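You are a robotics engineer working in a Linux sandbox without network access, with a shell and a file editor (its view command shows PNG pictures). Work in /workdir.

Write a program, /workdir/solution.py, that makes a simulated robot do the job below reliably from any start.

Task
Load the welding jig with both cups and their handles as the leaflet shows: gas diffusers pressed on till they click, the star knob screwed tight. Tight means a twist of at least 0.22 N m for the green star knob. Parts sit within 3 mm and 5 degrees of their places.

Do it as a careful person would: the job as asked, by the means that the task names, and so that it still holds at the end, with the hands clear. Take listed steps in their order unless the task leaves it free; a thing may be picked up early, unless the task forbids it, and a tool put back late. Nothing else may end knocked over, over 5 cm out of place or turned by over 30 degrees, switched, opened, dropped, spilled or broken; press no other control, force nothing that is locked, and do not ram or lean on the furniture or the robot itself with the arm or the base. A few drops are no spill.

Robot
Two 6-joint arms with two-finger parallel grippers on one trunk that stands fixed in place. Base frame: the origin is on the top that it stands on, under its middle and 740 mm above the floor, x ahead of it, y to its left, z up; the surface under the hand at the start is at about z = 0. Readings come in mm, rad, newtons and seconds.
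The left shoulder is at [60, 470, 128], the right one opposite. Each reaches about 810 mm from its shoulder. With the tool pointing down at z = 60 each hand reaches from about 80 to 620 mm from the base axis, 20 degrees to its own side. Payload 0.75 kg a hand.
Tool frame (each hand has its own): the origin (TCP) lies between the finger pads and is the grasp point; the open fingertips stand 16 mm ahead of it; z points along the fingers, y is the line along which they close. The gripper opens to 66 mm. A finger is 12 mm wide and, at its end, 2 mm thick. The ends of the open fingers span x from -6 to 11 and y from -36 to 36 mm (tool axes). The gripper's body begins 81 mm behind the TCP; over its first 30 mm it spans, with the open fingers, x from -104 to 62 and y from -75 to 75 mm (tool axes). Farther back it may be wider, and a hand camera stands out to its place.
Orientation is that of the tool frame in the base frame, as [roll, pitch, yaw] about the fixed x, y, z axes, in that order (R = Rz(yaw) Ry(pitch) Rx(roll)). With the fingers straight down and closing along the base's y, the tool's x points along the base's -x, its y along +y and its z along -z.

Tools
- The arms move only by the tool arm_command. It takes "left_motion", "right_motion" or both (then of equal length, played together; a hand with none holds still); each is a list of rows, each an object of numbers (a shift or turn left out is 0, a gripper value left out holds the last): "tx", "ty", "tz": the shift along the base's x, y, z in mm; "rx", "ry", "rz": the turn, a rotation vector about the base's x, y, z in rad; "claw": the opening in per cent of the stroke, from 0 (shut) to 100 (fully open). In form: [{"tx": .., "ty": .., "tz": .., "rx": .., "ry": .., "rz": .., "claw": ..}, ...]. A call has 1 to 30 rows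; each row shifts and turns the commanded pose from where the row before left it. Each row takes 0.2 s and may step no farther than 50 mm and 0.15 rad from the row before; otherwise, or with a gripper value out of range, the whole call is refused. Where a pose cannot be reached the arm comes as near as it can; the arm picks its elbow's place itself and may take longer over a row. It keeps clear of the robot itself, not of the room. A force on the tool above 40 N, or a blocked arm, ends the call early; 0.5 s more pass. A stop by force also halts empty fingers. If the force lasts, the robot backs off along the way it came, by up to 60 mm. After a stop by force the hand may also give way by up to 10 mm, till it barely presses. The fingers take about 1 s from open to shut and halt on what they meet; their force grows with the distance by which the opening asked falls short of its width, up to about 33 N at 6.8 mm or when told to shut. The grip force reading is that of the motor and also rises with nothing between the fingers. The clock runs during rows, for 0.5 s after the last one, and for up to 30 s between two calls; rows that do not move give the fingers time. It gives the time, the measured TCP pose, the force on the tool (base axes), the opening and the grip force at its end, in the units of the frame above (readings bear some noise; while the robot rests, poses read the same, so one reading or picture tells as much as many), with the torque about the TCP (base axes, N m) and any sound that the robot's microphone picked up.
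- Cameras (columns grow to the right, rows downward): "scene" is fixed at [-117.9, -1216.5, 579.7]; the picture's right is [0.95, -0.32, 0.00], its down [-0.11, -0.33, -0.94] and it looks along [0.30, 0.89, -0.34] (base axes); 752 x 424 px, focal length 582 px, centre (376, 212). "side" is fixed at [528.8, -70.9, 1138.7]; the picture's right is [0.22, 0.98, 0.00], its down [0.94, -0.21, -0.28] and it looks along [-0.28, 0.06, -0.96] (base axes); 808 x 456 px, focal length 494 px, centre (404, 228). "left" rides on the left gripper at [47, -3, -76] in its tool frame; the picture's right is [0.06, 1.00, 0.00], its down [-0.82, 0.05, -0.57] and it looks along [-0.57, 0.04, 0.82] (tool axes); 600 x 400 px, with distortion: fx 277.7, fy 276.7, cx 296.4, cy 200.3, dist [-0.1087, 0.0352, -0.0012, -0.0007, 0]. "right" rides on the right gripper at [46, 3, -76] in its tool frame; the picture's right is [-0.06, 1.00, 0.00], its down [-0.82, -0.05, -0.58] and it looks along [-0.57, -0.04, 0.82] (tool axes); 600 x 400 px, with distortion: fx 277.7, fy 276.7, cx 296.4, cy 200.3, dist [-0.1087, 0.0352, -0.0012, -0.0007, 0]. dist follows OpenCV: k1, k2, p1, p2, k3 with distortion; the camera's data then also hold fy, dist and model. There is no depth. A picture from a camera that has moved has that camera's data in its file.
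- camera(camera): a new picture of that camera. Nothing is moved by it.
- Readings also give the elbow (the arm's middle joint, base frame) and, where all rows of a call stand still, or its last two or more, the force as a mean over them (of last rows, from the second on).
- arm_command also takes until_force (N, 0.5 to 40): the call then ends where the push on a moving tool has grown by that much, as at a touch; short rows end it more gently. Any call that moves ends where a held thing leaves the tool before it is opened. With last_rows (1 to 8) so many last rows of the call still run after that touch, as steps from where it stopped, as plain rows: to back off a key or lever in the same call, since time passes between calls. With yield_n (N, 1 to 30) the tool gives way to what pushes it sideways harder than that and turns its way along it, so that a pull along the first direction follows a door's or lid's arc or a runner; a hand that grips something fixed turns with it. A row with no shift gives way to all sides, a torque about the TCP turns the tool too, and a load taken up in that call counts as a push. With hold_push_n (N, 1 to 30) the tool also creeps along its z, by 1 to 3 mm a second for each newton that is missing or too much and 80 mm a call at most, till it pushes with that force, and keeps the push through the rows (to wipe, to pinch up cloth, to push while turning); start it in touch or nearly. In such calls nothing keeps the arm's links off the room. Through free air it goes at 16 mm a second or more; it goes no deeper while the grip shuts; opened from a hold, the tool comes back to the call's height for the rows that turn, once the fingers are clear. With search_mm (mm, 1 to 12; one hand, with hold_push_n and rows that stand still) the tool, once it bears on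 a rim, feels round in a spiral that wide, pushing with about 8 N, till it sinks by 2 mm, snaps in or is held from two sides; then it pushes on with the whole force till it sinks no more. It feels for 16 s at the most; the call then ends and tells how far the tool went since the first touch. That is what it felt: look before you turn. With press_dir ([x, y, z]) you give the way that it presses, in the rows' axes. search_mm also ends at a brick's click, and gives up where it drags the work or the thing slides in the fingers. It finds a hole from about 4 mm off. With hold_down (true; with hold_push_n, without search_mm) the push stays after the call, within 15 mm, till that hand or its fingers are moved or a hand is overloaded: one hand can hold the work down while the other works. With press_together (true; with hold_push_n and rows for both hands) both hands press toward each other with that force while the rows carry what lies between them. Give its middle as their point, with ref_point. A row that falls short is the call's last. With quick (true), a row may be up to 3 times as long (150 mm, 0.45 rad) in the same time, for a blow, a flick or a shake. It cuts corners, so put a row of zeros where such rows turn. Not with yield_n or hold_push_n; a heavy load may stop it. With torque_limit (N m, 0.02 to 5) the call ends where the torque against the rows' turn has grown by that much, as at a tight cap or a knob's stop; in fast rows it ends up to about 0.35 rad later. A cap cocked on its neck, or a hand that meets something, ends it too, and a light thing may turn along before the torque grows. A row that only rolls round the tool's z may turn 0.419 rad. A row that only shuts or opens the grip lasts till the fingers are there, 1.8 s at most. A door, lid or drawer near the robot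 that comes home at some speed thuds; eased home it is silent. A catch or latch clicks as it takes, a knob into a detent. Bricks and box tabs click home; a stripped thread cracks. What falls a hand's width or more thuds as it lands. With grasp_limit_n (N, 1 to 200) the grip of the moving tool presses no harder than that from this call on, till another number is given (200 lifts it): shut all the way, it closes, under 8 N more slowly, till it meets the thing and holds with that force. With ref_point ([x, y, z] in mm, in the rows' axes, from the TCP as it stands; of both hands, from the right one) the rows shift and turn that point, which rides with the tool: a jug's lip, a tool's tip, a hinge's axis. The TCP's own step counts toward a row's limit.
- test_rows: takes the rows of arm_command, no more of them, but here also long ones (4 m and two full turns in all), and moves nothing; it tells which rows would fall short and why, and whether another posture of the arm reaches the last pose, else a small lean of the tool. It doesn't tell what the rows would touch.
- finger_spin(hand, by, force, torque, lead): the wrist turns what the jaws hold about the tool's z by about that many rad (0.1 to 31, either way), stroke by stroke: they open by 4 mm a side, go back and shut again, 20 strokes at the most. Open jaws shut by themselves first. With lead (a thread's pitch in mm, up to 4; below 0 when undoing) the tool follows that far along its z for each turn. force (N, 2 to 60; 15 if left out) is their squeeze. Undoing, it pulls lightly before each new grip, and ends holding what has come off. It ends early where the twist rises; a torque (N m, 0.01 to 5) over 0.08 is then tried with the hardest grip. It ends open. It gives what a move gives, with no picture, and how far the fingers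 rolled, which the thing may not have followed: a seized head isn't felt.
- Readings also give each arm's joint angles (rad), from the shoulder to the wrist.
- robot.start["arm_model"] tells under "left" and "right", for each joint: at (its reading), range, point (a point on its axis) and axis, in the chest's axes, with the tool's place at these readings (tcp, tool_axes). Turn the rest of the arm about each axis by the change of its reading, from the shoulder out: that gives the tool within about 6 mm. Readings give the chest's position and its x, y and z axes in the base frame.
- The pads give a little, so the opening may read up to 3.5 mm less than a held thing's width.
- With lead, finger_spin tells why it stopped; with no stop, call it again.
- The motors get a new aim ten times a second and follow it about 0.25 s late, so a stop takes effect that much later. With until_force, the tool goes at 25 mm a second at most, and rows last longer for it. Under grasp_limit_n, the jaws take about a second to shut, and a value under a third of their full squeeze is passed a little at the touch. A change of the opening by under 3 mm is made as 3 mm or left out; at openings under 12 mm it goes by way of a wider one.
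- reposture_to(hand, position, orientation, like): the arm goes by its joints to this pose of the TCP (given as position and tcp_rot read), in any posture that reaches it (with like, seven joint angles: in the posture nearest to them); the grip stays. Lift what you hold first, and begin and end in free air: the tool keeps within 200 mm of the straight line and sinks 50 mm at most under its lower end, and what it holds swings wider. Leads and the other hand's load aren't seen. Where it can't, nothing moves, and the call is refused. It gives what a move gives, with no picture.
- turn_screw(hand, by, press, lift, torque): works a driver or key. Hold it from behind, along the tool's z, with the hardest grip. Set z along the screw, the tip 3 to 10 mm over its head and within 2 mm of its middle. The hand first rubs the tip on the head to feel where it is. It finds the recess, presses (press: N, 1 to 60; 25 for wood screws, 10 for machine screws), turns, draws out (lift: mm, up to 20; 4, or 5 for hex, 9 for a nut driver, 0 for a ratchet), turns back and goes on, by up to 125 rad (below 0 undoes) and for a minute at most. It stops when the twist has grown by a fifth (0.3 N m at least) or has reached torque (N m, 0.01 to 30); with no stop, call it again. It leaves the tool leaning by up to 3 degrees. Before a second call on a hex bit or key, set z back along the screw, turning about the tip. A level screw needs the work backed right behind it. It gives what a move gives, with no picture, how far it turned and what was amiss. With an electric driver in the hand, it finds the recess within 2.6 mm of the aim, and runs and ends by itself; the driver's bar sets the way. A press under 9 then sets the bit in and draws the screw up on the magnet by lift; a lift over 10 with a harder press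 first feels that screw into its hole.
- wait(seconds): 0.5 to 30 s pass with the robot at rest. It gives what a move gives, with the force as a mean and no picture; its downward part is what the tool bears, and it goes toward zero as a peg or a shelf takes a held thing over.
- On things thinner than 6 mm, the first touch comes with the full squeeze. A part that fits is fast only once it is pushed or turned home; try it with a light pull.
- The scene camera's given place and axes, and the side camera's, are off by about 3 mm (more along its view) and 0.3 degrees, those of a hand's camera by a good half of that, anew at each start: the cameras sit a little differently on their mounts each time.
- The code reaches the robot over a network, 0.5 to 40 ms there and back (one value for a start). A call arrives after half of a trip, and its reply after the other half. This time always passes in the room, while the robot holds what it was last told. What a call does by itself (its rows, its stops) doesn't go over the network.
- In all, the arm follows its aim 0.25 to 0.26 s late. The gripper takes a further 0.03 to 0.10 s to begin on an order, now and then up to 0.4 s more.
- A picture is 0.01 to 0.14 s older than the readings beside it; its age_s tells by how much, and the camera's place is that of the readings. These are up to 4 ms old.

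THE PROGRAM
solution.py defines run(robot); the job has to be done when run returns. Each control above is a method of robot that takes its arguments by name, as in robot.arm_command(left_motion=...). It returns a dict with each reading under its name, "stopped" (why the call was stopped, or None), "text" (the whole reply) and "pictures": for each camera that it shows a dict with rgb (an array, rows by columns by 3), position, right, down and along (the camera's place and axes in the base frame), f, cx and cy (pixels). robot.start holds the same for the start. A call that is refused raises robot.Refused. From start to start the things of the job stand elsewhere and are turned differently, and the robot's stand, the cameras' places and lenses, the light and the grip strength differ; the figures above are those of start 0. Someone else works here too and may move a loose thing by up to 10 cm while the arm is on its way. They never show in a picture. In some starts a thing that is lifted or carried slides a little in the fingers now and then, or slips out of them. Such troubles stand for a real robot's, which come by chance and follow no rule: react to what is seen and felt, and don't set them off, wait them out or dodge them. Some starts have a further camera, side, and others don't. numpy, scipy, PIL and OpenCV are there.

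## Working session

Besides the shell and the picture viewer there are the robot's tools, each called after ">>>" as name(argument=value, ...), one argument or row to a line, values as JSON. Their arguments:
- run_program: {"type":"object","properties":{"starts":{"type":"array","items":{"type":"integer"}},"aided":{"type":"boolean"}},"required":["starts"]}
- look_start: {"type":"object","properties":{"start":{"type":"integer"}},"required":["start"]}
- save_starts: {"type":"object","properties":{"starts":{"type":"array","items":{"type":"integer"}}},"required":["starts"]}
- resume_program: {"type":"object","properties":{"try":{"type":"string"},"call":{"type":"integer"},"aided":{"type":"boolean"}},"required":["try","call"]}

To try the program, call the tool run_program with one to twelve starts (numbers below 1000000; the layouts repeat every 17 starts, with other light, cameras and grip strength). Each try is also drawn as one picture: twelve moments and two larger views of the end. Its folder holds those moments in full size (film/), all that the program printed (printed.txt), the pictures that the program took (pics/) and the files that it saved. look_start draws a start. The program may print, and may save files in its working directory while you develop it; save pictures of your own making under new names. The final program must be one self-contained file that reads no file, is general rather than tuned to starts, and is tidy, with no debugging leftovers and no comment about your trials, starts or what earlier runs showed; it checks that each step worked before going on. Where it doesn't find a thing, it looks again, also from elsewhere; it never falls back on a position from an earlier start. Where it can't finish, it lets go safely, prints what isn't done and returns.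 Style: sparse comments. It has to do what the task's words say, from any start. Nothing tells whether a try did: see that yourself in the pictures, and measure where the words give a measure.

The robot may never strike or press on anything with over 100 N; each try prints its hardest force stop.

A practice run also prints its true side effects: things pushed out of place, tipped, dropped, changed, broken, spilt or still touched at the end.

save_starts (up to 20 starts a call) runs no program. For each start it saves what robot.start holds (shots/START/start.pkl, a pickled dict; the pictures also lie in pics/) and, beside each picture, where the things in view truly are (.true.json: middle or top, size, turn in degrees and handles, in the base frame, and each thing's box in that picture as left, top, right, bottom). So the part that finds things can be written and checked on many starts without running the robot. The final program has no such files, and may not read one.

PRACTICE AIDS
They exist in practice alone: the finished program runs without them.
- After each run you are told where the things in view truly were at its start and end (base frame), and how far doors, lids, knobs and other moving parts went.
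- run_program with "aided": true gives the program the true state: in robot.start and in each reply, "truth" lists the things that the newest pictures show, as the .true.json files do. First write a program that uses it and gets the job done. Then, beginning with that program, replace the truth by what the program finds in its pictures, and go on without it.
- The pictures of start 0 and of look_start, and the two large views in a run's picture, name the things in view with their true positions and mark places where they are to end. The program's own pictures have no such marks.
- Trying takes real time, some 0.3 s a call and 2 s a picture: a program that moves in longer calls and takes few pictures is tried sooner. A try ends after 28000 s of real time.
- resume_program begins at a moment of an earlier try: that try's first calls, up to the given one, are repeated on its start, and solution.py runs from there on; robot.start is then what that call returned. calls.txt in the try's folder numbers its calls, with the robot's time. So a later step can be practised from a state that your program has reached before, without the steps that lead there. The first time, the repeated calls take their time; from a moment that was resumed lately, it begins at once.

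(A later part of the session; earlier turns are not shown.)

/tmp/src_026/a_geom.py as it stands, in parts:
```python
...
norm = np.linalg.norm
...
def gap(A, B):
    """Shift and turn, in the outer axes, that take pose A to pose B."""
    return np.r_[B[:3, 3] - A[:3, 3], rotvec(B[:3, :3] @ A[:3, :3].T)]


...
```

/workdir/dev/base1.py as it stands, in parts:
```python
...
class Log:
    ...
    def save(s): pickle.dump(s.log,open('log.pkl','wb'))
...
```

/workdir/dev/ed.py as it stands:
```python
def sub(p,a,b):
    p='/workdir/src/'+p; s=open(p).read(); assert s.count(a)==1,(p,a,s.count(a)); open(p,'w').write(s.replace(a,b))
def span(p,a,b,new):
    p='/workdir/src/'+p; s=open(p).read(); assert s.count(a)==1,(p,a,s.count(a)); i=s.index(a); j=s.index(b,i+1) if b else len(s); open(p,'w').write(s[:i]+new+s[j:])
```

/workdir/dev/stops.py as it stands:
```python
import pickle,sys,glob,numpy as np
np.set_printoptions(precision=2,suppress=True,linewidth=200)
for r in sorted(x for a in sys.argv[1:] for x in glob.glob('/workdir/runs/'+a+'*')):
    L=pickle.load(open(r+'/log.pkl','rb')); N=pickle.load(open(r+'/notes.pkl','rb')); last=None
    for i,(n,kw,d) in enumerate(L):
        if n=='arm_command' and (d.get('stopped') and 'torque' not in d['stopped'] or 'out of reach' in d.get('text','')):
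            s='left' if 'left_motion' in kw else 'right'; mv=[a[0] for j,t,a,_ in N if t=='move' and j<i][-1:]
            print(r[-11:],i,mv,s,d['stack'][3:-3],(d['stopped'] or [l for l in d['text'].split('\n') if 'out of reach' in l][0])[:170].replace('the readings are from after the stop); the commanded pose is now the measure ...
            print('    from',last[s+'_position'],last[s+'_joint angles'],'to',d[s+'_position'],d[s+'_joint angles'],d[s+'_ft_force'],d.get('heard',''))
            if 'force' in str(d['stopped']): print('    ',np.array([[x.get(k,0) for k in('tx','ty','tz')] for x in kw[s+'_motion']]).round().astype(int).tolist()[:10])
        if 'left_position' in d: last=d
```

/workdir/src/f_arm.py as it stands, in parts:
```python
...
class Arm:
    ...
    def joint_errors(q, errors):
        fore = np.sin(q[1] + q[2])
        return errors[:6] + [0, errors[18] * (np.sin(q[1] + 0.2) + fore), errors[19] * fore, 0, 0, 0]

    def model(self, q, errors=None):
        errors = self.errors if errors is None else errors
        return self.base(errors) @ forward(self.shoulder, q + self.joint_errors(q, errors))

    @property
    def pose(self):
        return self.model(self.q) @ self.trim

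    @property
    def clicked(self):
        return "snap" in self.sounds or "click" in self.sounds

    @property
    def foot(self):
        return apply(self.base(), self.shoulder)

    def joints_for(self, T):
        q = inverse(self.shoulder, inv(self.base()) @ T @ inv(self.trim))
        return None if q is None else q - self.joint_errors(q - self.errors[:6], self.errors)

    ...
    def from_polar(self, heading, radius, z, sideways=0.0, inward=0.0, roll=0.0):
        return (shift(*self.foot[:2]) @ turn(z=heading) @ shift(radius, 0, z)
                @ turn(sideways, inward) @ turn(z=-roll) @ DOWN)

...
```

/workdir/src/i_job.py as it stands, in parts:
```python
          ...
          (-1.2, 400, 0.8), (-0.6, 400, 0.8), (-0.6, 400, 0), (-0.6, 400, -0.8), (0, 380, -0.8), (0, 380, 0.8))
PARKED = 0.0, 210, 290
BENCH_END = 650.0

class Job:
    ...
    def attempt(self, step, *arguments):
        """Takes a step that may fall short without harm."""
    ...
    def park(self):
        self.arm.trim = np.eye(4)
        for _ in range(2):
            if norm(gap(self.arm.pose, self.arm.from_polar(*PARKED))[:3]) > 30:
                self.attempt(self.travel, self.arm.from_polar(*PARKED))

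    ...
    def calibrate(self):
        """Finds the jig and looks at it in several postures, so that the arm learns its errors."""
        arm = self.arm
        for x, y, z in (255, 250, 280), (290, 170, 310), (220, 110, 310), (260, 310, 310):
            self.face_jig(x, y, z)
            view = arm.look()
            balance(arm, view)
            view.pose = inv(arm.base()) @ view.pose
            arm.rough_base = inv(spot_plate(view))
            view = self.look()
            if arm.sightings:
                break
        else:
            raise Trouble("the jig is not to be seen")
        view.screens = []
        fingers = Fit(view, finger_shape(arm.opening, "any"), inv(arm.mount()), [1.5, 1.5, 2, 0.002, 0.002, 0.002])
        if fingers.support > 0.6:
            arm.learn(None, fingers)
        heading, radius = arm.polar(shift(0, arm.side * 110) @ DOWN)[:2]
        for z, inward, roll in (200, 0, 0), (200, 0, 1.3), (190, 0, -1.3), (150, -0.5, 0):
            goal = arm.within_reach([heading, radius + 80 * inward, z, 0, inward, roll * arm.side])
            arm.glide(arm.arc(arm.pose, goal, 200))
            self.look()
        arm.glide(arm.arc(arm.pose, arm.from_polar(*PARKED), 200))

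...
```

>>> run_program(
  starts=[52,53,54,55,56,57,58,59,60],
)

```text
start 52: the program ran to its end; ended at 801 s after 523 calls; force stops 0; side effects: none; picture: runs/038_start52/film.png
truly, at the start (base frame, mm): copper nest middle [459.0, -107.0, 9.0], turned 170.0 degrees; blue handle block middle [466.0, 53.0, 23.0], turned 176.0 degrees; small steel cup middle [440.0, 259.0, 31.0], turned 15.0 degrees; small cup handle middle [326.0, 258.0, 6.0], turned 52.0 degrees; red pressure disc middle [356.0, 177.0, 16.0], turned 76.0 degrees; copper nest middle [494.0, -577.0, 9.0], turned -57.0 degrees; blue handle block middle [432.0, -183.0, 23.0], turned 11.0 degrees; small steel cup middle [568.0, -371.0, 31.0], turned 14.0 degrees; small cup handle middle [409.0, -328.0, 6.0], turned -123.0 degrees; red pressure disc middle [495.0, -453.0, 16.0], turned -77.0 degrees; grey clamp bar middle [186.0, -318.0, 6.0], turned -144.0 degrees; brass collar middle [265.0, 215.0, 6.0], turned -30.0 degrees; gas diffuser middle [280.0, 93.0, 27.0], turned 0.0 degrees; gas diffuser middle [411.0, -473.0, 27.0], turned 173.0 degrees; green star knob middle [231.0, -426.0, 12.0], turned 100.0 degrees; leaflet middle [638.0, -90.0, 133.0], turned -97.0 degrees
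truly, at the end (base frame, mm): copper nest middle [310.0, -40.0, 25.0], turned 20.0 degrees; blue handle block middle [310.0, 6.0, 39.0], turned 90.0 degrees; small steel cup middle [311.0, -40.0, 57.0], turned 135.0 degrees; small cup handle middle [310.0, -1.0, 60.0], turned 92.0 degrees; red pressure disc middle [311.0, -40.0, 98.0], turned 61.0 degrees; copper nest middle [310.0, -160.0, 25.0], turned -87.0 degrees; blue handle block middle [310.0, -205.0, 39.0], turned -90.0 degrees; small steel cup middle [310.0, -160.0, 57.0], turned -148.0 degrees; small cup handle middle [310.0, -198.0, 60.0], turned -92.0 degrees; red pressure disc middle [310.0, -160.0, 98.0], turned -32.0 degrees; grey clamp bar middle [311.0, -99.0, 104.0], turned -90.0 degrees; brass collar middle [310.0, -100.0, 116.0], turned -15.0 degrees; gas diffuser middle [353.0, 0.0, 48.0], turned 59.0 degrees; gas diffuser middle [353.0, -200.0, 48.0], turned 158.0 degrees; green star knob middle [310.0, -100.0, 134.0], turned 101.0 degrees
All parts are seated.
The star knob is tight.

start 53: the program ran to its end; ended at 841 s after 738 calls; force stops 0; side effects: none; picture: runs/038_start53/film.png
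truly, at the start (base frame, mm): copper nest middle [57.0, 179.0, 9.0], turned 48.0 degrees; blue handle block middle [84.0, 336.0, 23.0], turned 50.0 degrees; small steel cup middle [204.0, 275.0, 31.0], turned -83.0 degrees; small cup handle middle [306.0, 184.0, 6.0], turned 52.0 degrees; red pressure disc middle [373.0, 395.0, 16.0], turned -9.0 degrees; copper nest middle [29.0, -327.0, 9.0], turned 87.0 degrees; blue handle block middle [401.0, 12.0, 23.0], turned -25.0 degrees; small steel cup middle [493.0, -370.0, 31.0], turned -87.0 degrees; small cup handle middle [337.0, -318.0, 6.0], turned -99.0 degrees; red pressure disc middle [264.0, -391.0, 16.0], turned -27.0 degrees; grey clamp bar middle [165.0, -244.0, 6.0], turned -112.0 degrees; brass collar middle [90.0, 7.0, 6.0], turned -107.0 degrees; gas diffuser middle [376.0, 230.0, 27.0], turned 136.0 degrees; gas diffuser middle [250.0, -194.0, 27.0], turned -76.0 degrees; green star knob middle [393.0, -110.0, 12.0], turned 101.0 degrees; leaflet middle [549.0, 81.0, 133.0], turned -93.0 degrees
truly, at the end (base frame, mm): copper nest middle [210.0, 60.0, 25.0], turned -177.0 degrees; blue handle block middle [210.0, -106.0, 39.0], turned -90.0 degrees; small steel cup middle [210.0, 60.0, 57.0], turned -129.0 degrees; small cup handle middle [209.0, 99.0, 60.0], turned 87.0 degrees; red pressure disc middle [210.0, 59.0, 98.0], turned -68.0 degrees; copper nest middle [210.0, -60.0, 25.0], turned -63.0 degrees; blue handle block middle [210.0, 106.0, 39.0], turned 88.0 degrees; small steel cup middle [210.0, -60.0, 57.0], turned -14.0 degrees; small cup handle middle [210.0, -99.0, 60.0], turned -93.0 degrees; red pressure disc middle [210.0, -60.0, 98.0], turned 18.0 degrees; grey clamp bar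 middle [210.0, -1.0, 104.0], turned -90.0 degrees; brass collar middle [210.0, 0.0, 116.0], turned -31.0 degrees; gas diffuser middle [253.0, -100.0, 48.0], turned -151.0 degrees; green star knob middle [210.0, 0.0, 134.0], turned 40.0 degrees; espresso mug middle [565.0, 573.0, 31.0], turned 110.0 degrees; espresso mug middle [573.0, 357.0, 31.0], turned -75.0 degrees
the steel cup does not lie where it did
All parts are seated.
The star knob is tight.

start 54: the program ran to its end; ended at 813 s after 536 calls; force stops 0; side effects: none; picture: runs/038_start54/film.png
truly, at the start (base frame, mm): copper nest middle [487.0, 350.0, 9.0], turned 32.0 degrees; blue handle block middle [385.0, 162.0, 23.0], turned -170.0 degrees; small steel cup middle [407.0, 505.0, 31.0], turned 118.0 degrees; small cup handle middle [300.0, 195.0, 6.0], turned 91.0 degrees; red pressure disc middle [210.0, 246.0, 16.0], turned 68.0 degrees; copper nest middle [377.0, 43.0, 9.0], turned 74.0 degrees; blue handle block middle [321.0, -193.0, 23.0], turned 142.0 degrees; small steel cup middle [266.0, -271.0, 31.0], turned 168.0 degrees; small cup handle middle [364.0, -318.0, 6.0], turned -80.0 degrees; red pressure disc middle [257.0, -399.0, 16.0], turned -100.0 degrees; grey clamp bar middle [113.0, 223.0, 6.0], turned 63.0 degrees; brass collar middle [369.0, 366.0, 6.0], turned -97.0 degrees; gas diffuser middle [451.0, 95.0, 27.0], turned 95.0 degrees; gas diffuser middle [424.0, -223.0, 27.0], turned -46.0 degrees; green star knob middle [495.0, -336.0, 12.0], turned 46.0 degrees; leaflet middle [619.0, -19.0, 133.0], turned -81.0 degrees
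truly, at the end (base frame, mm): copper nest middle [260.0, 60.0, 25.0], turned 95.0 degrees; blue handle block middle [260.0, 105.0, 39.0], turned 90.0 degrees; small steel cup middle [260.0, 60.0, 57.0], turned 27.0 degrees; red pressure disc middle [260.0, 60.0, 98.0], turned 54.0 degrees; copper nest middle [260.0, -60.0, 25.0], turned 75.0 degrees; blue handle block middle [260.0, -106.0, 39.0], turned -90.0 degrees; small steel cup middle [260.0, -60.0, 57.0], turned -146.0 degrees; small cup handle middle [260.0, -98.0, 60.0], turned -92.0 degrees; red pressure disc middle [260.0, -60.0, 98.0], turned -55.0 degrees; grey clamp bar middle [260.0, 0.0, 104.0], turned 90.0 degrees; brass collar middle [260.0, 0.0, 116.0], turned -156.0 degrees; gas diffuser middle [303.0, 100.0, 48.0], turned -27.0 degrees; gas diffuser middle [303.0, -100.0, 48.0], turned -90.0 degrees; green star knob middle [260.0, 0.0, 134.0], turned 41.0 degrees; espresso mug middle [615.0, 573.0, 31.0], turned 110.0 degrees
the copper nest does not lie where it did
All parts are seated.
The star knob is tight.

start 55: the program ran to its end; ended at 777 s after 579 calls; force stops 0; side effects: none; picture: runs/038_start55/film.png
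truly, at the start (base frame, mm): copper nest middle [202.0, 460.0, 9.0], turned -9.0 degrees; blue handle block middle [431.0, -71.0, 23.0], turned -46.0 degrees; small steel cup middle [287.0, 284.0, 31.0], turned -149.0 degrees; small cup handle middle [305.0, 360.0, 6.0], turned 115.0 degrees; red pressure disc middle [466.0, 166.0, 16.0], turned 4.0 degrees; copper nest middle [261.0, -222.0, 9.0], turned 78.0 degrees; blue handle block middle [267.0, -364.0, 23.0], turned -1.0 degrees; small steel cup middle [122.0, -175.0, 31.0], turned 49.0 degrees; small cup handle middle [342.0, -169.0, 6.0], turned -103.0 degrees; red pressure disc middle [412.0, -158.0, 16.0], turned -82.0 degrees; grey clamp bar middle [405.0, 50.0, 6.0], turned -88.0 degrees; brass collar middle [438.0, 227.0, 6.0], turned -148.0 degrees; gas diffuser middle [112.0, 194.0, 27.0], turned -149.0 degrees; gas diffuser middle [185.0, -186.0, 27.0], turned 93.0 degrees; green star knob middle [91.0, -278.0, 12.0], turned -149.0 degrees
truly, at the end (base frame, mm): copper nest middle [260.0, 110.0, 25.0], turned 36.0 degrees; blue handle block middle [260.0, 155.0, 39.0], turned 90.0 degrees; small steel cup middle [260.0, 110.0, 57.0], turned 166.0 degrees; small cup handle middle [260.0, 148.0, 60.0], turned 92.0 degrees; red pressure disc middle [260.0, 110.0, 98.0], turned -11.0 degrees; copper nest middle [260.0, -10.0, 25.0], turned -12.0 degrees; blue handle block middle [260.0, -56.0, 39.0], turned -90.0 degrees; small steel cup middle [260.0, -10.0, 57.0], turned 63.0 degrees; small cup handle middle [260.0, -49.0, 60.0], turned -92.0 degrees; red pressure disc middle [260.0, -10.0, 98.0], turned -8.0 degrees; grey clamp bar middle [259.0, 51.0, 104.0], turned -90.0 degrees; brass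 collar middle [260.0, 50.0, 116.0], turned 167.0 degrees; gas diffuser middle [303.0, 150.0, 48.0], turned -60.0 degrees; gas diffuser middle [303.0, -50.0, 48.0], turned 62.0 degrees; green star knob middle [260.0, 50.0, 134.0], turned 146.0 degrees; espresso mug middle [623.0, 407.0, 31.0], turned -75.0 degrees
All parts are seated.
The star knob is tight.

start 56: the program ran to its end; ended at 795 s after 538 calls; force stops 0; side effects: none; picture: runs/038_start56/film.png
truly, at the start (base frame, mm): copper nest middle [478.0, 283.0, 9.0], turned -141.0 degrees; blue handle block middle [411.0, -188.0, 23.0], turned 24.0 degrees; small steel cup middle [287.0, 222.0, 31.0], turned 171.0 degrees; small cup handle middle [295.0, 145.0, 6.0], turned 96.0 degrees; red pressure disc middle [81.0, 101.0, 16.0], turned 10.0 degrees; copper nest middle [342.0, -483.0, 9.0], turned -148.0 degrees; blue handle block middle [443.0, -100.0, 23.0], turned 147.0 degrees; small steel cup middle [317.0, -312.0, 31.0], turned -178.0 degrees; small cup handle middle [412.0, -402.0, 6.0], turned -92.0 degrees; red pressure disc middle [518.0, -472.0, 16.0], turned -46.0 degrees; grey clamp bar middle [384.0, -55.0, 6.0], turned -85.0 degrees; brass collar middle [261.0, 347.0, 6.0], turned 132.0 degrees; gas diffuser middle [363.0, 74.0, 27.0], turned 172.0 degrees; gas diffuser middle [419.0, -316.0, 27.0], turned -45.0 degrees; green star knob middle [418.0, 105.0, 12.0], turned -113.0 degrees; leaflet middle [617.0, -62.0, 133.0], turned -81.0 degrees
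truly, at the end (base frame, mm): copper nest middle [260.0, -40.0, 25.0], turned -66.0 degrees; blue handle block middle [260.0, -206.0, 39.0], turned -90.0 degrees; small steel cup middle [261.0, -40.0, 57.0], turned 125.0 degrees; small cup handle middle [260.0, -2.0, 60.0], turned 91.0 degrees; red pressure disc middle [261.0, -40.0, 98.0], turned -20.0 degrees; copper nest middle [260.0, -160.0, 25.0], turned 167.0 degrees; blue handle block middle [260.0, 6.0, 39.0], turned 91.0 degrees; small steel cup middle [260.0, -160.0, 57.0], turned -120.0 degrees; small cup handle middle [260.0, -199.0, 60.0], turned -91.0 degrees; red pressure disc middle [260.0, -159.0, 98.0], turned 14.0 degrees; grey clamp bar middle [261.0, -100.0, 104.0], turned -91.0 degrees; brass collar middle [260.0, -100.0, 116.0], turned 42.0 degrees; gas diffuser middle [303.0, 0.0, 48.0], turned -144.0 degrees; gas diffuser middle [303.0, -200.0, 48.0], turned -89.0 degrees; green star knob middle [260.0, -100.0, 134.0], turned -167.0 degrees; espresso mug middle [615.0, 473.0, 31.0], turned 110.0 degrees
the blue handle block does not lie where it did
All parts are seated.
The star knob is tight.

start 57: the program ran to its end; ended at 749 s after 521 calls; force stops 0; side effects: none; picture: runs/038_start57/film.png
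truly, at the start (base frame, mm): copper nest middle [323.0, 148.0, 9.0], turned -46.0 degrees; blue handle block middle [183.0, 223.0, 23.0], turned 53.0 degrees; small steel cup middle [225.0, 444.0, 31.0], turned 36.0 degrees; small cup handle middle [447.0, 254.0, 6.0], turned 109.0 degrees; red pressure disc middle [463.0, 332.0, 16.0], turned 72.0 degrees; copper nest middle [440.0, -179.0, 9.0], turned -76.0 degrees; blue handle block middle [310.0, -533.0, 23.0], turned -35.0 degrees; small steel cup middle [126.0, -317.0, 31.0], turned 62.0 degrees; small cup handle middle [387.0, -308.0, 6.0], turned -122.0 degrees; red pressure disc middle [146.0, -209.0, 16.0], turned 94.0 degrees; grey clamp bar middle [390.0, -35.0, 6.0], turned 48.0 degrees; brass collar middle [311.0, 293.0, 6.0], turned -64.0 degrees; gas diffuser middle [421.0, 125.0, 27.0], turned -106.0 degrees; gas diffuser middle [439.0, -307.0, 27.0], turned -46.0 degrees; green star knob middle [307.0, -359.0, 12.0], turned -147.0 degrees; leaflet middle [620.0, -37.0, 133.0], turned -93.0 degrees
truly, at the end (base frame, mm): copper nest middle [260.0, 10.0, 25.0], turned 41.0 degrees; blue handle block middle [260.0, 56.0, 39.0], turned 90.0 degrees; small steel cup middle [260.0, 10.0, 57.0], turned -54.0 degrees; small cup handle middle [260.0, 48.0, 60.0], turned 92.0 degrees; red pressure disc middle [260.0, 10.0, 98.0], turned 22.0 degrees; copper nest middle [260.0, -110.0, 25.0], turned -166.0 degrees; blue handle block middle [260.0, -155.0, 39.0], turned -90.0 degrees; small steel cup middle [260.0, -110.0, 57.0], turned 93.0 degrees; small cup handle middle [260.0, -148.0, 60.0], turned -92.0 degrees; red pressure disc middle [260.0, -110.0, 98.0], turned 94.0 degrees; grey clamp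 bar middle [260.0, -50.0, 104.0], turned 90.0 degrees; brass collar middle [260.0, -50.0, 116.0], turned -63.0 degrees; gas diffuser middle [303.0, 50.0, 48.0], turned -62.0 degrees; gas diffuser middle [303.0, -150.0, 48.0], turned -76.0 degrees; green star knob middle [260.0, -50.0, 134.0], turned 152.0 degrees; espresso mug middle [615.0, 523.0, 31.0], turned 110.0 degrees
All parts are seated.
The star knob is tight.

start 58: the program ran to its end; ended at 826 s after 625 calls; force stops 0; side effects: none; picture: runs/038_start58/film.png
truly, at the start (base frame, mm): copper nest middle [285.0, 424.0, 9.0], turned 45.0 degrees; blue handle block middle [366.0, 147.0, 23.0], turned -55.0 degrees; small steel cup middle [358.0, 292.0, 31.0], turned -64.0 degrees; small cup handle middle [481.0, 157.0, 6.0], turned 82.0 degrees; red pressure disc middle [560.0, 240.0, 16.0], turned -5.0 degrees; copper nest middle [321.0, -286.0, 9.0], turned -161.0 degrees; blue handle block middle [572.0, -389.0, 23.0], turned 161.0 degrees; small steel cup middle [197.0, -447.0, 31.0], turned 96.0 degrees; small cup handle middle [423.0, -316.0, 6.0], turned -92.0 degrees; red pressure disc middle [170.0, -308.0, 16.0], turned 11.0 degrees; grey clamp bar middle [480.0, -21.0, 6.0], turned -81.0 degrees; brass collar middle [293.0, 231.0, 6.0], turned -27.0 degrees; gas diffuser middle [115.0, 2.0, 27.0], turned -15.0 degrees; gas diffuser middle [131.0, -192.0, 27.0], turned -82.0 degrees; green star knob middle [558.0, -445.0, 12.0], turned -2.0 degrees
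truly, at the end (base frame, mm): copper nest middle [310.0, 10.0, 25.0], turned 104.0 degrees; small steel cup middle [310.0, 10.0, 57.0], turned -154.0 degrees; small cup handle middle [310.0, -148.0, 60.0], turned -88.0 degrees; red pressure disc middle [311.0, 10.0, 98.0], turned -50.0 degrees; copper nest middle [310.0, -110.0, 25.0], turned 124.0 degrees; blue handle block middle [310.0, -155.0, 39.0], turned -90.0 degrees; small steel cup middle [310.0, -109.0, 57.0], turned 170.0 degrees; small cup handle middle [309.0, 49.0, 60.0], turned 91.0 degrees; red pressure disc middle [310.0, -110.0, 98.0], turned 11.0 degrees; grey clamp bar middle [310.0, -51.0, 104.0], turned -90.0 degrees; brass collar middle [310.0, -50.0, 116.0], turned -88.0 degrees; gas diffuser middle [353.0, 50.0, 48.0], turned 59.0 degrees; gas diffuser middle [353.0, -150.0, 48.0], turned -172.0 degrees; green star knob middle [310.0, -50.0, 134.0], turned -1.0 degrees
All parts are seated.
The star knob is tight.

start 59: the program ran to its end; ended at 814 s after 527 calls; force stops 0; side effects: none; picture: runs/038_start59/film.png
truly, at the start (base frame, mm): copper nest middle [127.0, 217.0, 9.0], turned 57.0 degrees; blue handle block middle [361.0, 267.0, 23.0], turned -60.0 degrees; small steel cup middle [562.0, 345.0, 31.0], turned -37.0 degrees; small cup handle middle [423.0, 293.0, 6.0], turned 91.0 degrees; red pressure disc middle [346.0, 516.0, 16.0], turned 34.0 degrees; copper nest middle [150.0, -289.0, 9.0], turned 86.0 degrees; blue handle block middle [445.0, -44.0, 23.0], turned 178.0 degrees; small steel cup middle [168.0, -59.0, 31.0], turned 85.0 degrees; small cup handle middle [414.0, -131.0, 6.0], turned -72.0 degrees; red pressure disc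 middle [317.0, -403.0, 16.0], turned -40.0 degrees; grey clamp bar middle [448.0, 94.0, 6.0], turned -74.0 degrees; brass collar middle [477.0, 232.0, 6.0], turned -142.0 degrees; gas diffuser middle [386.0, 393.0, 27.0], turned -11.0 degrees; gas diffuser middle [503.0, -283.0, 27.0], turned 129.0 degrees; green star knob middle [315.0, -154.0, 12.0], turned -22.0 degrees; leaflet middle [626.0, 28.0, 133.0], turned -95.0 degrees
truly, at the end (base frame, mm): copper nest middle [310.0, 110.0, 25.0], turned 177.0 degrees; blue handle block middle [310.0, 155.0, 39.0], turned 90.0 degrees; small steel cup middle [310.0, 109.0, 57.0], turned -113.0 degrees; small cup handle middle [310.0, -49.0, 60.0], turned -91.0 degrees; red pressure disc middle [311.0, 110.0, 98.0], turned -26.0 degrees; copper nest middle [310.0, -10.0, 25.0], turned -34.0 degrees; blue handle block middle [310.0, -56.0, 39.0], turned -90.0 degrees; small steel cup middle [310.0, -9.0, 57.0], turned 100.0 degrees; small cup handle middle [310.0, 148.0, 60.0], turned 91.0 degrees; red pressure disc middle [311.0, -10.0, 98.0], turned 5.0 degrees; grey clamp bar middle [310.0, 50.0, 104.0], turned -90.0 degrees; brass collar middle [310.0, 50.0, 116.0], turned -111.0 degrees; gas diffuser middle [353.0, 150.0, 48.0], turned 18.0 degrees; gas diffuser middle [353.0, -50.0, 48.0], turned 99.0 degrees; green star knob middle [310.0, 50.0, 134.0], turned -43.0 degrees
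All parts are seated.
The star knob is tight.

start 60: the program ran to its end; ended at 921 s after 592 calls; force stops 0; side effects: none; picture: runs/038_start60/film.png
truly, at the start (base frame, mm): copper nest middle [383.0, 147.0, 9.0], turned -51.0 degrees; blue handle block middle [501.0, 63.0, 23.0], turned -153.0 degrees; small steel cup middle [552.0, 235.0, 31.0], turned -158.0 degrees; small cup handle middle [306.0, 257.0, 6.0], turned 90.0 degrees; red pressure disc middle [495.0, 353.0, 16.0], turned -107.0 degrees; copper nest middle [546.0, -316.0, 9.0], turned -23.0 degrees; blue handle block middle [186.0, -261.0, 23.0], turned 114.0 degrees; small steel cup middle [342.0, -552.0, 31.0], turned 167.0 degrees; small cup handle middle [349.0, -316.0, 6.0], turned -110.0 degrees; red pressure disc middle [258.0, -466.0, 16.0], turned -40.0 degrees; grey clamp bar middle [455.0, -78.0, 6.0], turned 101.0 degrees; brass collar middle [303.0, 308.0, 6.0], turned 36.0 degrees; gas diffuser middle [334.0, 434.0, 27.0], turned -72.0 degrees; gas diffuser middle [347.0, -263.0, 27.0], turned -105.0 degrees; green star knob middle [563.0, -407.0, 12.0], turned -45.0 degrees; leaflet middle [653.0, -33.0, 133.0], turned -93.0 degrees
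truly, at the end (base frame, mm): copper nest middle [310.0, 10.0, 25.0], turned 55.0 degrees; blue handle block middle [310.0, 56.0, 39.0], turned 90.0 degrees; small steel cup middle [310.0, 10.0, 57.0], turned 127.0 degrees; small cup handle middle [310.0, 49.0, 60.0], turned 90.0 degrees; red pressure disc middle [310.0, 10.0, 98.0], turned -152.0 degrees; copper nest middle [310.0, -110.0, 25.0], turned -23.0 degrees; blue handle block middle [310.0, -155.0, 39.0], turned -90.0 degrees; small steel cup middle [310.0, -110.0, 57.0], turned -84.0 degrees; small cup handle middle [310.0, -148.0, 60.0], turned -91.0 degrees; red pressure disc middle [310.0, -110.0, 98.0], turned 23.0 degrees; grey clamp bar middle [309.0, -51.0, 104.0], turned 90.0 degrees; brass collar middle [310.0, -50.0, 116.0], turned -23.0 degrees; gas diffuser middle [353.0, 50.0, 48.0], turned -63.0 degrees; gas diffuser middle [353.0, -150.0, 48.0], turned -150.0 degrees; green star knob middle [310.0, -50.0, 134.0], turned 77.0 degrees
the gas diffuser has slid in the fingers
the gas diffuser has slid in the fingers
the cup handle does not lie where it did
All parts are seated.
The star knob is tight.
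```

```bash
cd /workdir/runs && python3 - <<'E'
from PIL import Image
import glob
ims=[]
for s in (53,54,58):
    p=sorted(glob.glob(f'038_start{s}/pics/*.png')+glob.glob(f'038_start{s}/pics/*.jpg'))
    print(len(p),p[-1]); ims.append(Image.open(p[-1]).convert('RGB'))
W=Image.new('RGB',(1800,400))
for k,i in enumerate(ims): W.paste(i,(600*k,0))
W.save('/workdir/pics/s.png')
E
```

```text
152 038_start53/pics/785_right.png
149 038_start54/pics/583_right.png
148 038_start58/pics/672_right.png
```

View /workdir/pics/s.png

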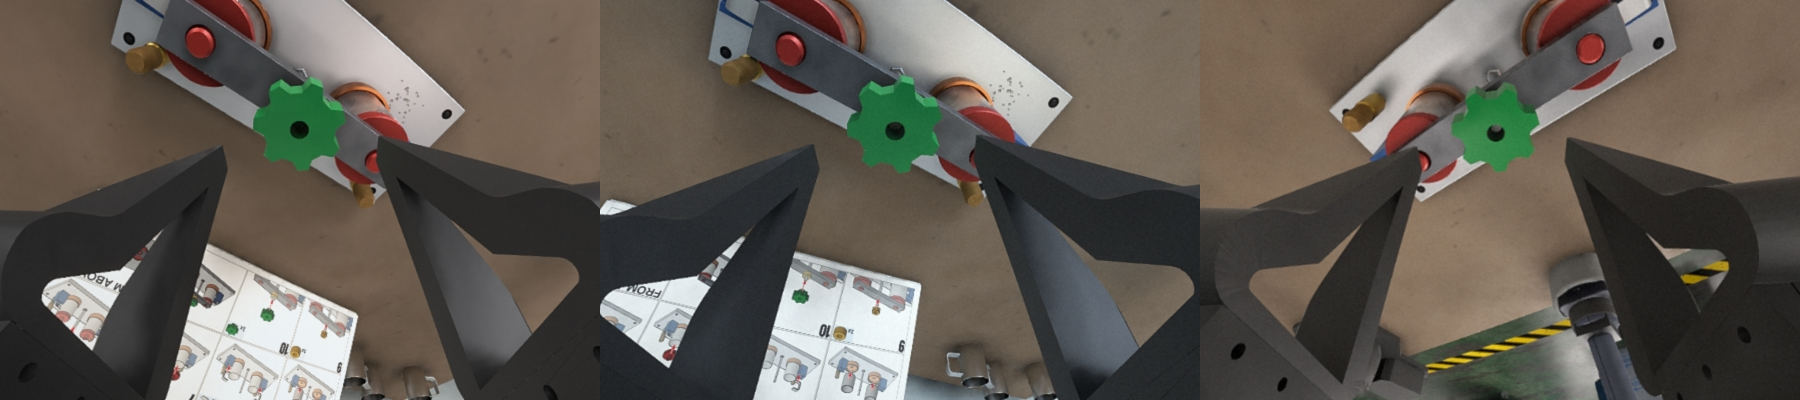

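View /workdir/runs/038_start54/film.png

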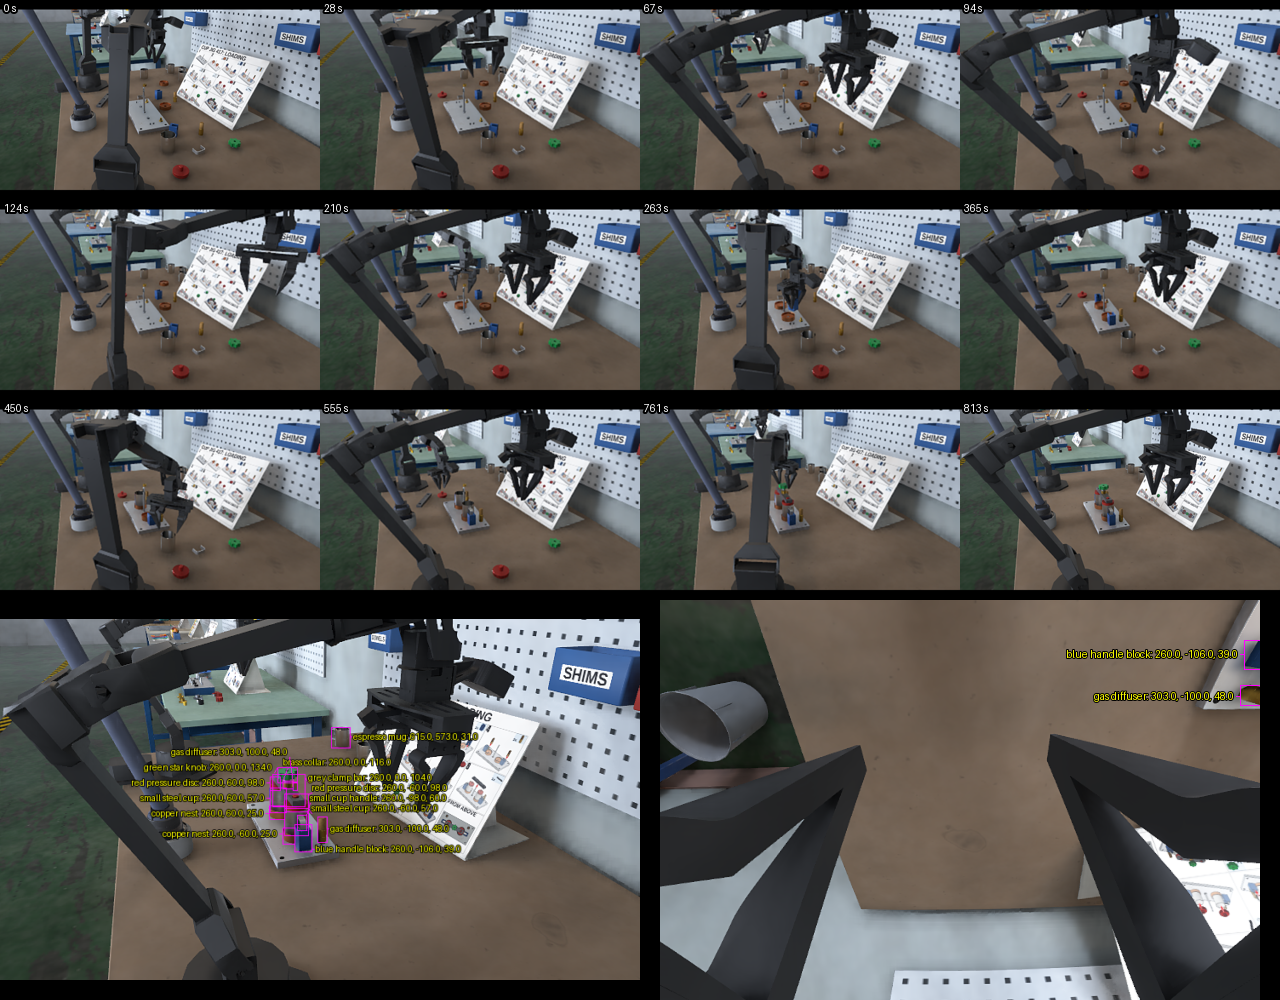

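```bash
cd /workdir/dev && export OMP_NUM_THREADS=1 && python3 - <<'E'
from ed import *
sub('i_job.py','PARKED = 0.0, 210, 290\n','')
sub('i_job.py','''            if norm(gap(self.arm.pose, self.arm.from_polar(*PARKED))[:3]) > 30:
                self.attempt(self.travel, self.arm.from_polar(*PARKED))''','''            if norm(gap(self.arm.pose, self.arm.parked)[:3]) > 30:
                self.attempt(self.travel, self.arm.parked)''')
sub('i_job.py','arm.from_polar(*PARKED), 200','arm.parked, 200')
sub('f_arm.py','''    def joints_for(self, T):''','''    @property
    def parked(self):
        return self.from_polar(0, 210, 290, roll=1.2 * self.side)

    def joints_for(self, T):''')
E
python3 stats.py 038 | head -27; python3 stops.py 038; python3 notes.py 038_start53 0 9999 move trouble | cut -c1-70; cd ..; dev/build.sh
```

```text
check block 18 med 0.99 0.91(53:258) 0.94(60:170) 0.96(58:143) 0.97(57:144) 0.97(58:164)
check collar 9 med 0.80 0.70(56:457) 0.71(57:449) 0.75(53:664) 0.76(58:543) 0.80(59:456)
check nest 18 med 1.00 0.97(54:136) 0.98(52:119) 0.99(60:100) 0.99(57:98) 0.99(52:95)
check handle 19 med 0.86 0.63(59:318) 0.68(58:394) 0.72(56:309) 0.78(56:316) 0.81(52:336)
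check diffuser 18 med 0.92 0.83(60:251) 0.84(58:224) 0.85(59:214) 0.86(56:233) 0.87(57:232)
check knob 18 med 0.96 0.94(58:570) 0.94(54:479) 0.94(58:623) 0.95(59:525) 0.95(52:521)
check bar 10 med 0.94 0.74(60:471) 0.86(58:519) 0.89(53:623) 0.91(60:494) 0.92(56:434)
check disc 18 med 0.99 0.80(60:442) 0.92(56:413) 0.96(56:377) 0.97(59:414) 0.97(58:474)
check cup 18 med 0.89 0.58(60:296) 0.74(59:289) 0.75(59:265) 0.76(57:274) 0.79(56:279)
hover block 40 med 0.97 0.00(56:122) 0.87(58:148) 0.90(60:150) 0.90(60:125) 0.92(60:127)
hover collar 18 med 0.95 0.79(57:434) 0.86(53:647) 0.89(60:499) 0.89(59:438) 0.91(55:473)
hover nest 38 med 1.00 0.08(54:82) 0.90(54:120) 0.90(54:118) 1.00(52:77) 1.00(52:79)
hover handle 41 med 0.89 0.25(60:338) 0.75(56:286) 0.80(54:302) 0.81(57:338) 0.81(58:375)
hover diffuser 20 med 0.84 0.72(56:176) 0.75(57:201) 0.76(58:261) 0.76(60:173) 0.77(57:171)
hover knob 18 med 0.96 0.90(58:546) 0.90(53:667) 0.92(54:459) 0.93(58:548) 0.95(53:669)
hover bar 20 med 1.00 0.89(60:475) 0.94(60:473) 0.98(58:502) 0.99(54:412) 0.99(60:447)
hover disc 36 med 0.96 0.84(60:403) 0.87(58:457) 0.89(56:359) 0.89(55:414) 0.89(56:395)
hover cup 37 med 0.95 0.05(53:448) 0.85(56:260) 0.86(59:249) 0.87(56:262) 0.89(60:275)
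inhand block 76 med 0.91 0.73(60:167) 0.76(58:129) 0.77(52:164) 0.78(60:158) 0.80(52:155)
inhand collar 36 med 0.93 0.62(57:446) 0.74(59:453) 0.74(60:514) 0.74(56:454) 0.76(55:488)
inhand nest 72 med 0.99 0.92(54:129) 0.93(54:127) 0.93(54:133) 0.94(54:125) 0.97(60:88)
inhand handle 76 med 0.90 0.52(53:550) 0.53(60:386) 0.53(52:332) 0.63(56:335) 0.71(53:544)
inhand diffuser 74 med 0.78 0.60(60:240) 0.62(60:230) 0.64(55:269) 0.66(60:228) 0.68(56:191)
inhand knob 36 med 0.97 0.92(58:556) 0.93(56:467) 0.94(56:479) 0.94(54:470) 0.94(58:567)
inhand bar 40 med 0.97 0.91(58:507) 0.91(58:516) 0.93(58:511) 0.94(60:468) 0.95(53:612)
inhand disc 72 med 0.95 0.83(59:390) 0.84(54:394) 0.85(60:434) 0.85(57:404) 0.85(57:396)
inhand cup 72 med 0.87 0.68(55:338) 0.70(58:355) 0.72(59:286) 0.74(57:292) 0.75(56:270)
136 move copper nest left 0.97 True @[-5 0 19] @[-153 179 0] @[ 0 60 1
199 move copper nest right 0.98 True @[-5 0 19] @[-181 -327 0] @[ 0 -6
232 move blue handle block left 3.72 True @[ 7 0 24] @[191 12 0] @[ 0 
342 move blue handle block left 9.57 False @[ 0 -7 26] @[-127 335 0] @
367 move blue handle block right 0.90 True @[ 8 0 24] @[-128 -81 0] @[
388 move gas diffuser right 1.68 True @[-5 0 19] @[ 40 -194 0] @[ 43 -
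415 move gas diffuser left 1.76 True @[-5 0 19] @[165 230 0] @[ 43 100
445 move steel cup right 0.05 True @[-3 0 50] @[ 284 -371 0] @[ 0 -60 
448 trouble the steel cup does not lie where it did
458 move steel cup right 0.05 True @[-3 0 50] @[ 231 -374 0] @[ 0 -60 
480 move steel cup left 0.07 True @[-3 0 50] @[ -5 275 0] @[ 0 60 26]
509 move cup handle right 2.90 True @[12 3 21] @[ 127 -317 0] @[ 6 -99
532 move cup handle left 4.69 True @[12 -9 17] @[ 96 184 0] @[ 6 99 72
555 move red pressure disc left 0.02 True @[-3 0 35] @[163 395 0] @[ 0
577 move red pressure disc right 0.03 True @[-3 0 35] @[ 54 -392 0] @[
601 move grey clamp bar right 0.05 True @[ 3 0 19] @[ -45 -244 0] @[ 0
642 move brass collar left 3.58 True @[-1 0 20] @[-120 7 0] @[ 0 0 110
664 move green star knob right 0.76 True @[ 2 0 28] @[ 183 -111 0] @[ 
```

>>> run_program(
  starts=[61,62,63,64,65,66,67,68,69,70,71,72],
)

```text
start 61: the program ran to its end; ended at 869 s after 557 calls; force stops 0; side effects: none; picture: runs/039_start61/film.png
truly, at the start (base frame, mm): copper nest middle [133.0, 238.0, 9.0], turned -98.0 degrees; blue handle block middle [471.0, -150.0, 23.0], turned 124.0 degrees; small steel cup middle [185.0, 79.0, 31.0], turned -61.0 degrees; small cup handle middle [452.0, 162.0, 6.0], turned 78.0 degrees; red pressure disc middle [482.0, 16.0, 16.0], turned 83.0 degrees; copper nest middle [209.0, -499.0, 9.0], turned -144.0 degrees; blue handle block middle [357.0, -491.0, 23.0], turned 76.0 degrees; small steel cup middle [252.0, -371.0, 31.0], turned 100.0 degrees; small cup handle middle [355.0, -376.0, 6.0], turned -110.0 degrees; red pressure disc middle [129.0, -259.0, 16.0], turned -46.0 degrees; grey clamp bar middle [415.0, -75.0, 6.0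], turned -84.0 degrees; brass collar middle [426.0, -280.0, 6.0], turned 63.0 degrees; gas diffuser middle [316.0, 125.0, 27.0], turned 61.0 degrees; gas diffuser middle [327.0, -308.0, 27.0], turned 20.0 degrees; green star knob middle [426.0, -480.0, 12.0], turned 173.0 degrees; leaflet middle [653.0, -69.0, 133.0], turned -93.0 degrees
truly, at the end (base frame, mm): copper nest middle [310.0, -40.0, 25.0], turned 111.0 degrees; blue handle block middle [310.0, 5.0, 39.0], turned 90.0 degrees; small steel cup middle [310.0, -40.0, 57.0], turned 104.0 degrees; small cup handle middle [310.0, -199.0, 60.0], turned -92.0 degrees; red pressure disc middle [310.0, -40.0, 98.0], turned 68.0 degrees; copper nest middle [310.0, -160.0, 25.0], turned -174.0 degrees; blue handle block middle [310.0, -206.0, 39.0], turned -90.0 degrees; small steel cup middle [310.0, -159.0, 57.0], turned 161.0 degrees; small cup handle middle [310.0, -2.0, 60.0], turned 92.0 degrees; red pressure disc middle [310.0, -160.0, 98.0], turned -76.0 degrees; grey clamp bar middle [309.0, -101.0, 104.0], turned -90.0 degrees; brass collar middle [310.0, -100.0, 116.0], turned 32.0 degrees; gas diffuser middle [353.0, 0.0, 48.0], turned 122.0 degrees; gas diffuser middle [353.0, -200.0, 48.0], turned -26.0 degrees; green star knob middle [310.0, -100.0, 134.0], turned 102.0 degrees
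All parts are seated.
The star knob is tight.

start 62: the simulator could not run this start; take another

start 63: the simulator could not run this start; take another

start 64: the simulator could not run this start; take another

start 65: the simulator could not run this start; take another

start 66: the simulator could not run this start; take another

start 67: the simulator could not run this start; take another

start 68: the simulator could not run this start; take another

start 69: the simulator could not run this start; take another

start 70: the simulator could not run this start; take another

start 71: the simulator could not run this start; take another

start 72: the program did not end by itself; ended at 123 s after 75 calls; force stops 0; side effects: none; picture: runs/039_start72/film.png
truly, at the start (base frame, mm): copper nest middle [202.0, 460.0, 9.0], turned -9.0 degrees; blue handle block middle [431.0, -71.0, 23.0], turned -46.0 degrees; small steel cup middle [287.0, 284.0, 31.0], turned -149.0 degrees; small cup handle middle [305.0, 360.0, 6.0], turned 115.0 degrees; red pressure disc middle [466.0, 166.0, 16.0], turned 4.0 degrees; copper nest middle [261.0, -222.0, 9.0], turned 78.0 degrees; blue handle block middle [267.0, -364.0, 23.0], turned -1.0 degrees; small steel cup middle [122.0, -175.0, 31.0], turned 49.0 degrees; small cup handle middle [342.0, -169.0, 6.0], turned -103.0 degrees; red pressure disc middle [412.0, -158.0, 16.0], turned -82.0 degrees; grey clamp bar middle [405.0, 50.0, 6.0], turned -88.0 degrees; brass collar middle [438.0, 227.0, 6.0], turned -148.0 degrees; gas diffuser middle [112.0, 194.0, 27.0], turned -149.0 degrees; gas diffuser middle [185.0, -186.0, 27.0], turned 93.0 degrees; green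 star knob middle [91.0, -278.0, 12.0], turned -149.0 degrees; leaflet middle [612.0, 62.0, 133.0], turned -91.0 degrees
truly, at the end (base frame, mm): copper nest middle [202.0, 460.0, 9.0], turned -9.0 degrees; blue handle block middle [431.0, -71.0, 23.0], turned -46.0 degrees; small steel cup middle [287.0, 284.0, 31.0], turned -149.0 degrees; small cup handle middle [305.0, 360.0, 6.0], turned 115.0 degrees; red pressure disc middle [466.0, 166.0, 16.0], turned 4.0 degrees; copper nest middle [261.0, -222.0, 9.0], turned 78.0 degrees; blue handle block middle [267.0, -364.0, 23.0], turned -1.0 degrees; small steel cup middle [122.0, -175.0, 31.0], turned 49.0 degrees; small cup handle middle [342.0, -169.0, 6.0], turned -103.0 degrees; red pressure disc middle [412.0, -158.0, 16.0], turned -82.0 degrees; grey clamp bar middle [405.0, 50.0, 6.0], turned -88.0 degrees; brass collar middle [438.0, 227.0, 6.0], turned -148.0 degrees; gas diffuser middle [112.0, 194.0, 27.0], turned -149.0 degrees; gas diffuser middle [185.0, -186.0, 27.0], turned 93.0 degrees; green star knob middle [91.0, -278.0, 12.0], turned -149.0 degrees; espresso mug middle [623.0, 407.0, 31.0], turned -75.0 degrees
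```

```bash
cd /workdir; df -h /workdir /tmp | cat; free -m; cat /sys/fs/cgroup/memory.max /sys/fs/cgroup/memory.peak /sys/fs/cgroup/memory.events 2>/dev/null; du -sh runs; ls runs | grep 039; ls runs/039_start72 runs/039_start62 2>&1; cat runs/039_start72/printed.txt; tail -3 runs/039_start72/calls.txt; ps aux --sort=-rss | head -5 | cut -c1-200
```

```text
Filesystem      Size  Used Avail Use% Mounted on
/dev/vda        252G  5.0G   77G   7% /
/dev/vda        252G  5.0G   77G   7% /
               total        used        free      shared  buff/cache   available
Mem:            3984         365        3613          13         239        3619
Swap:              0           0           0
3.5G	runs
039_start61
039_start62
039_start63
039_start64
039_start65
039_start66
039_start67
039_start68
039_start69
039_start70
039_start71
039_start72
runs/039_start62:
pics
printed.txt
solution.py

runs/039_start72:
calls.txt
film
film.png
pics
printed.txt
solution.py
73 119.4 s camera
74 123.2 s arm_command
75 123.2 s camera
USER       PID %CPU %MEM    VSZ   RSS TTY      STAT START   TIME COMMAND
root         1  0.5  0.3  67436 14836 ?        S<Ll Dec23   2:44 /process_api --firecracker-init --addr 0.0.0.0:2024 --max-ws-buffer-size 32768 --block-local-connections --log-vsock-port 5002 --contro
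agent    12286  0.0  0.1   7112  4224 ?        R    08:33   0:00 ps aux --sort=-rss
agent    12288  0.0  0.0   7696  3356 ?        S    08:33   0:00 cut -c1-200
```

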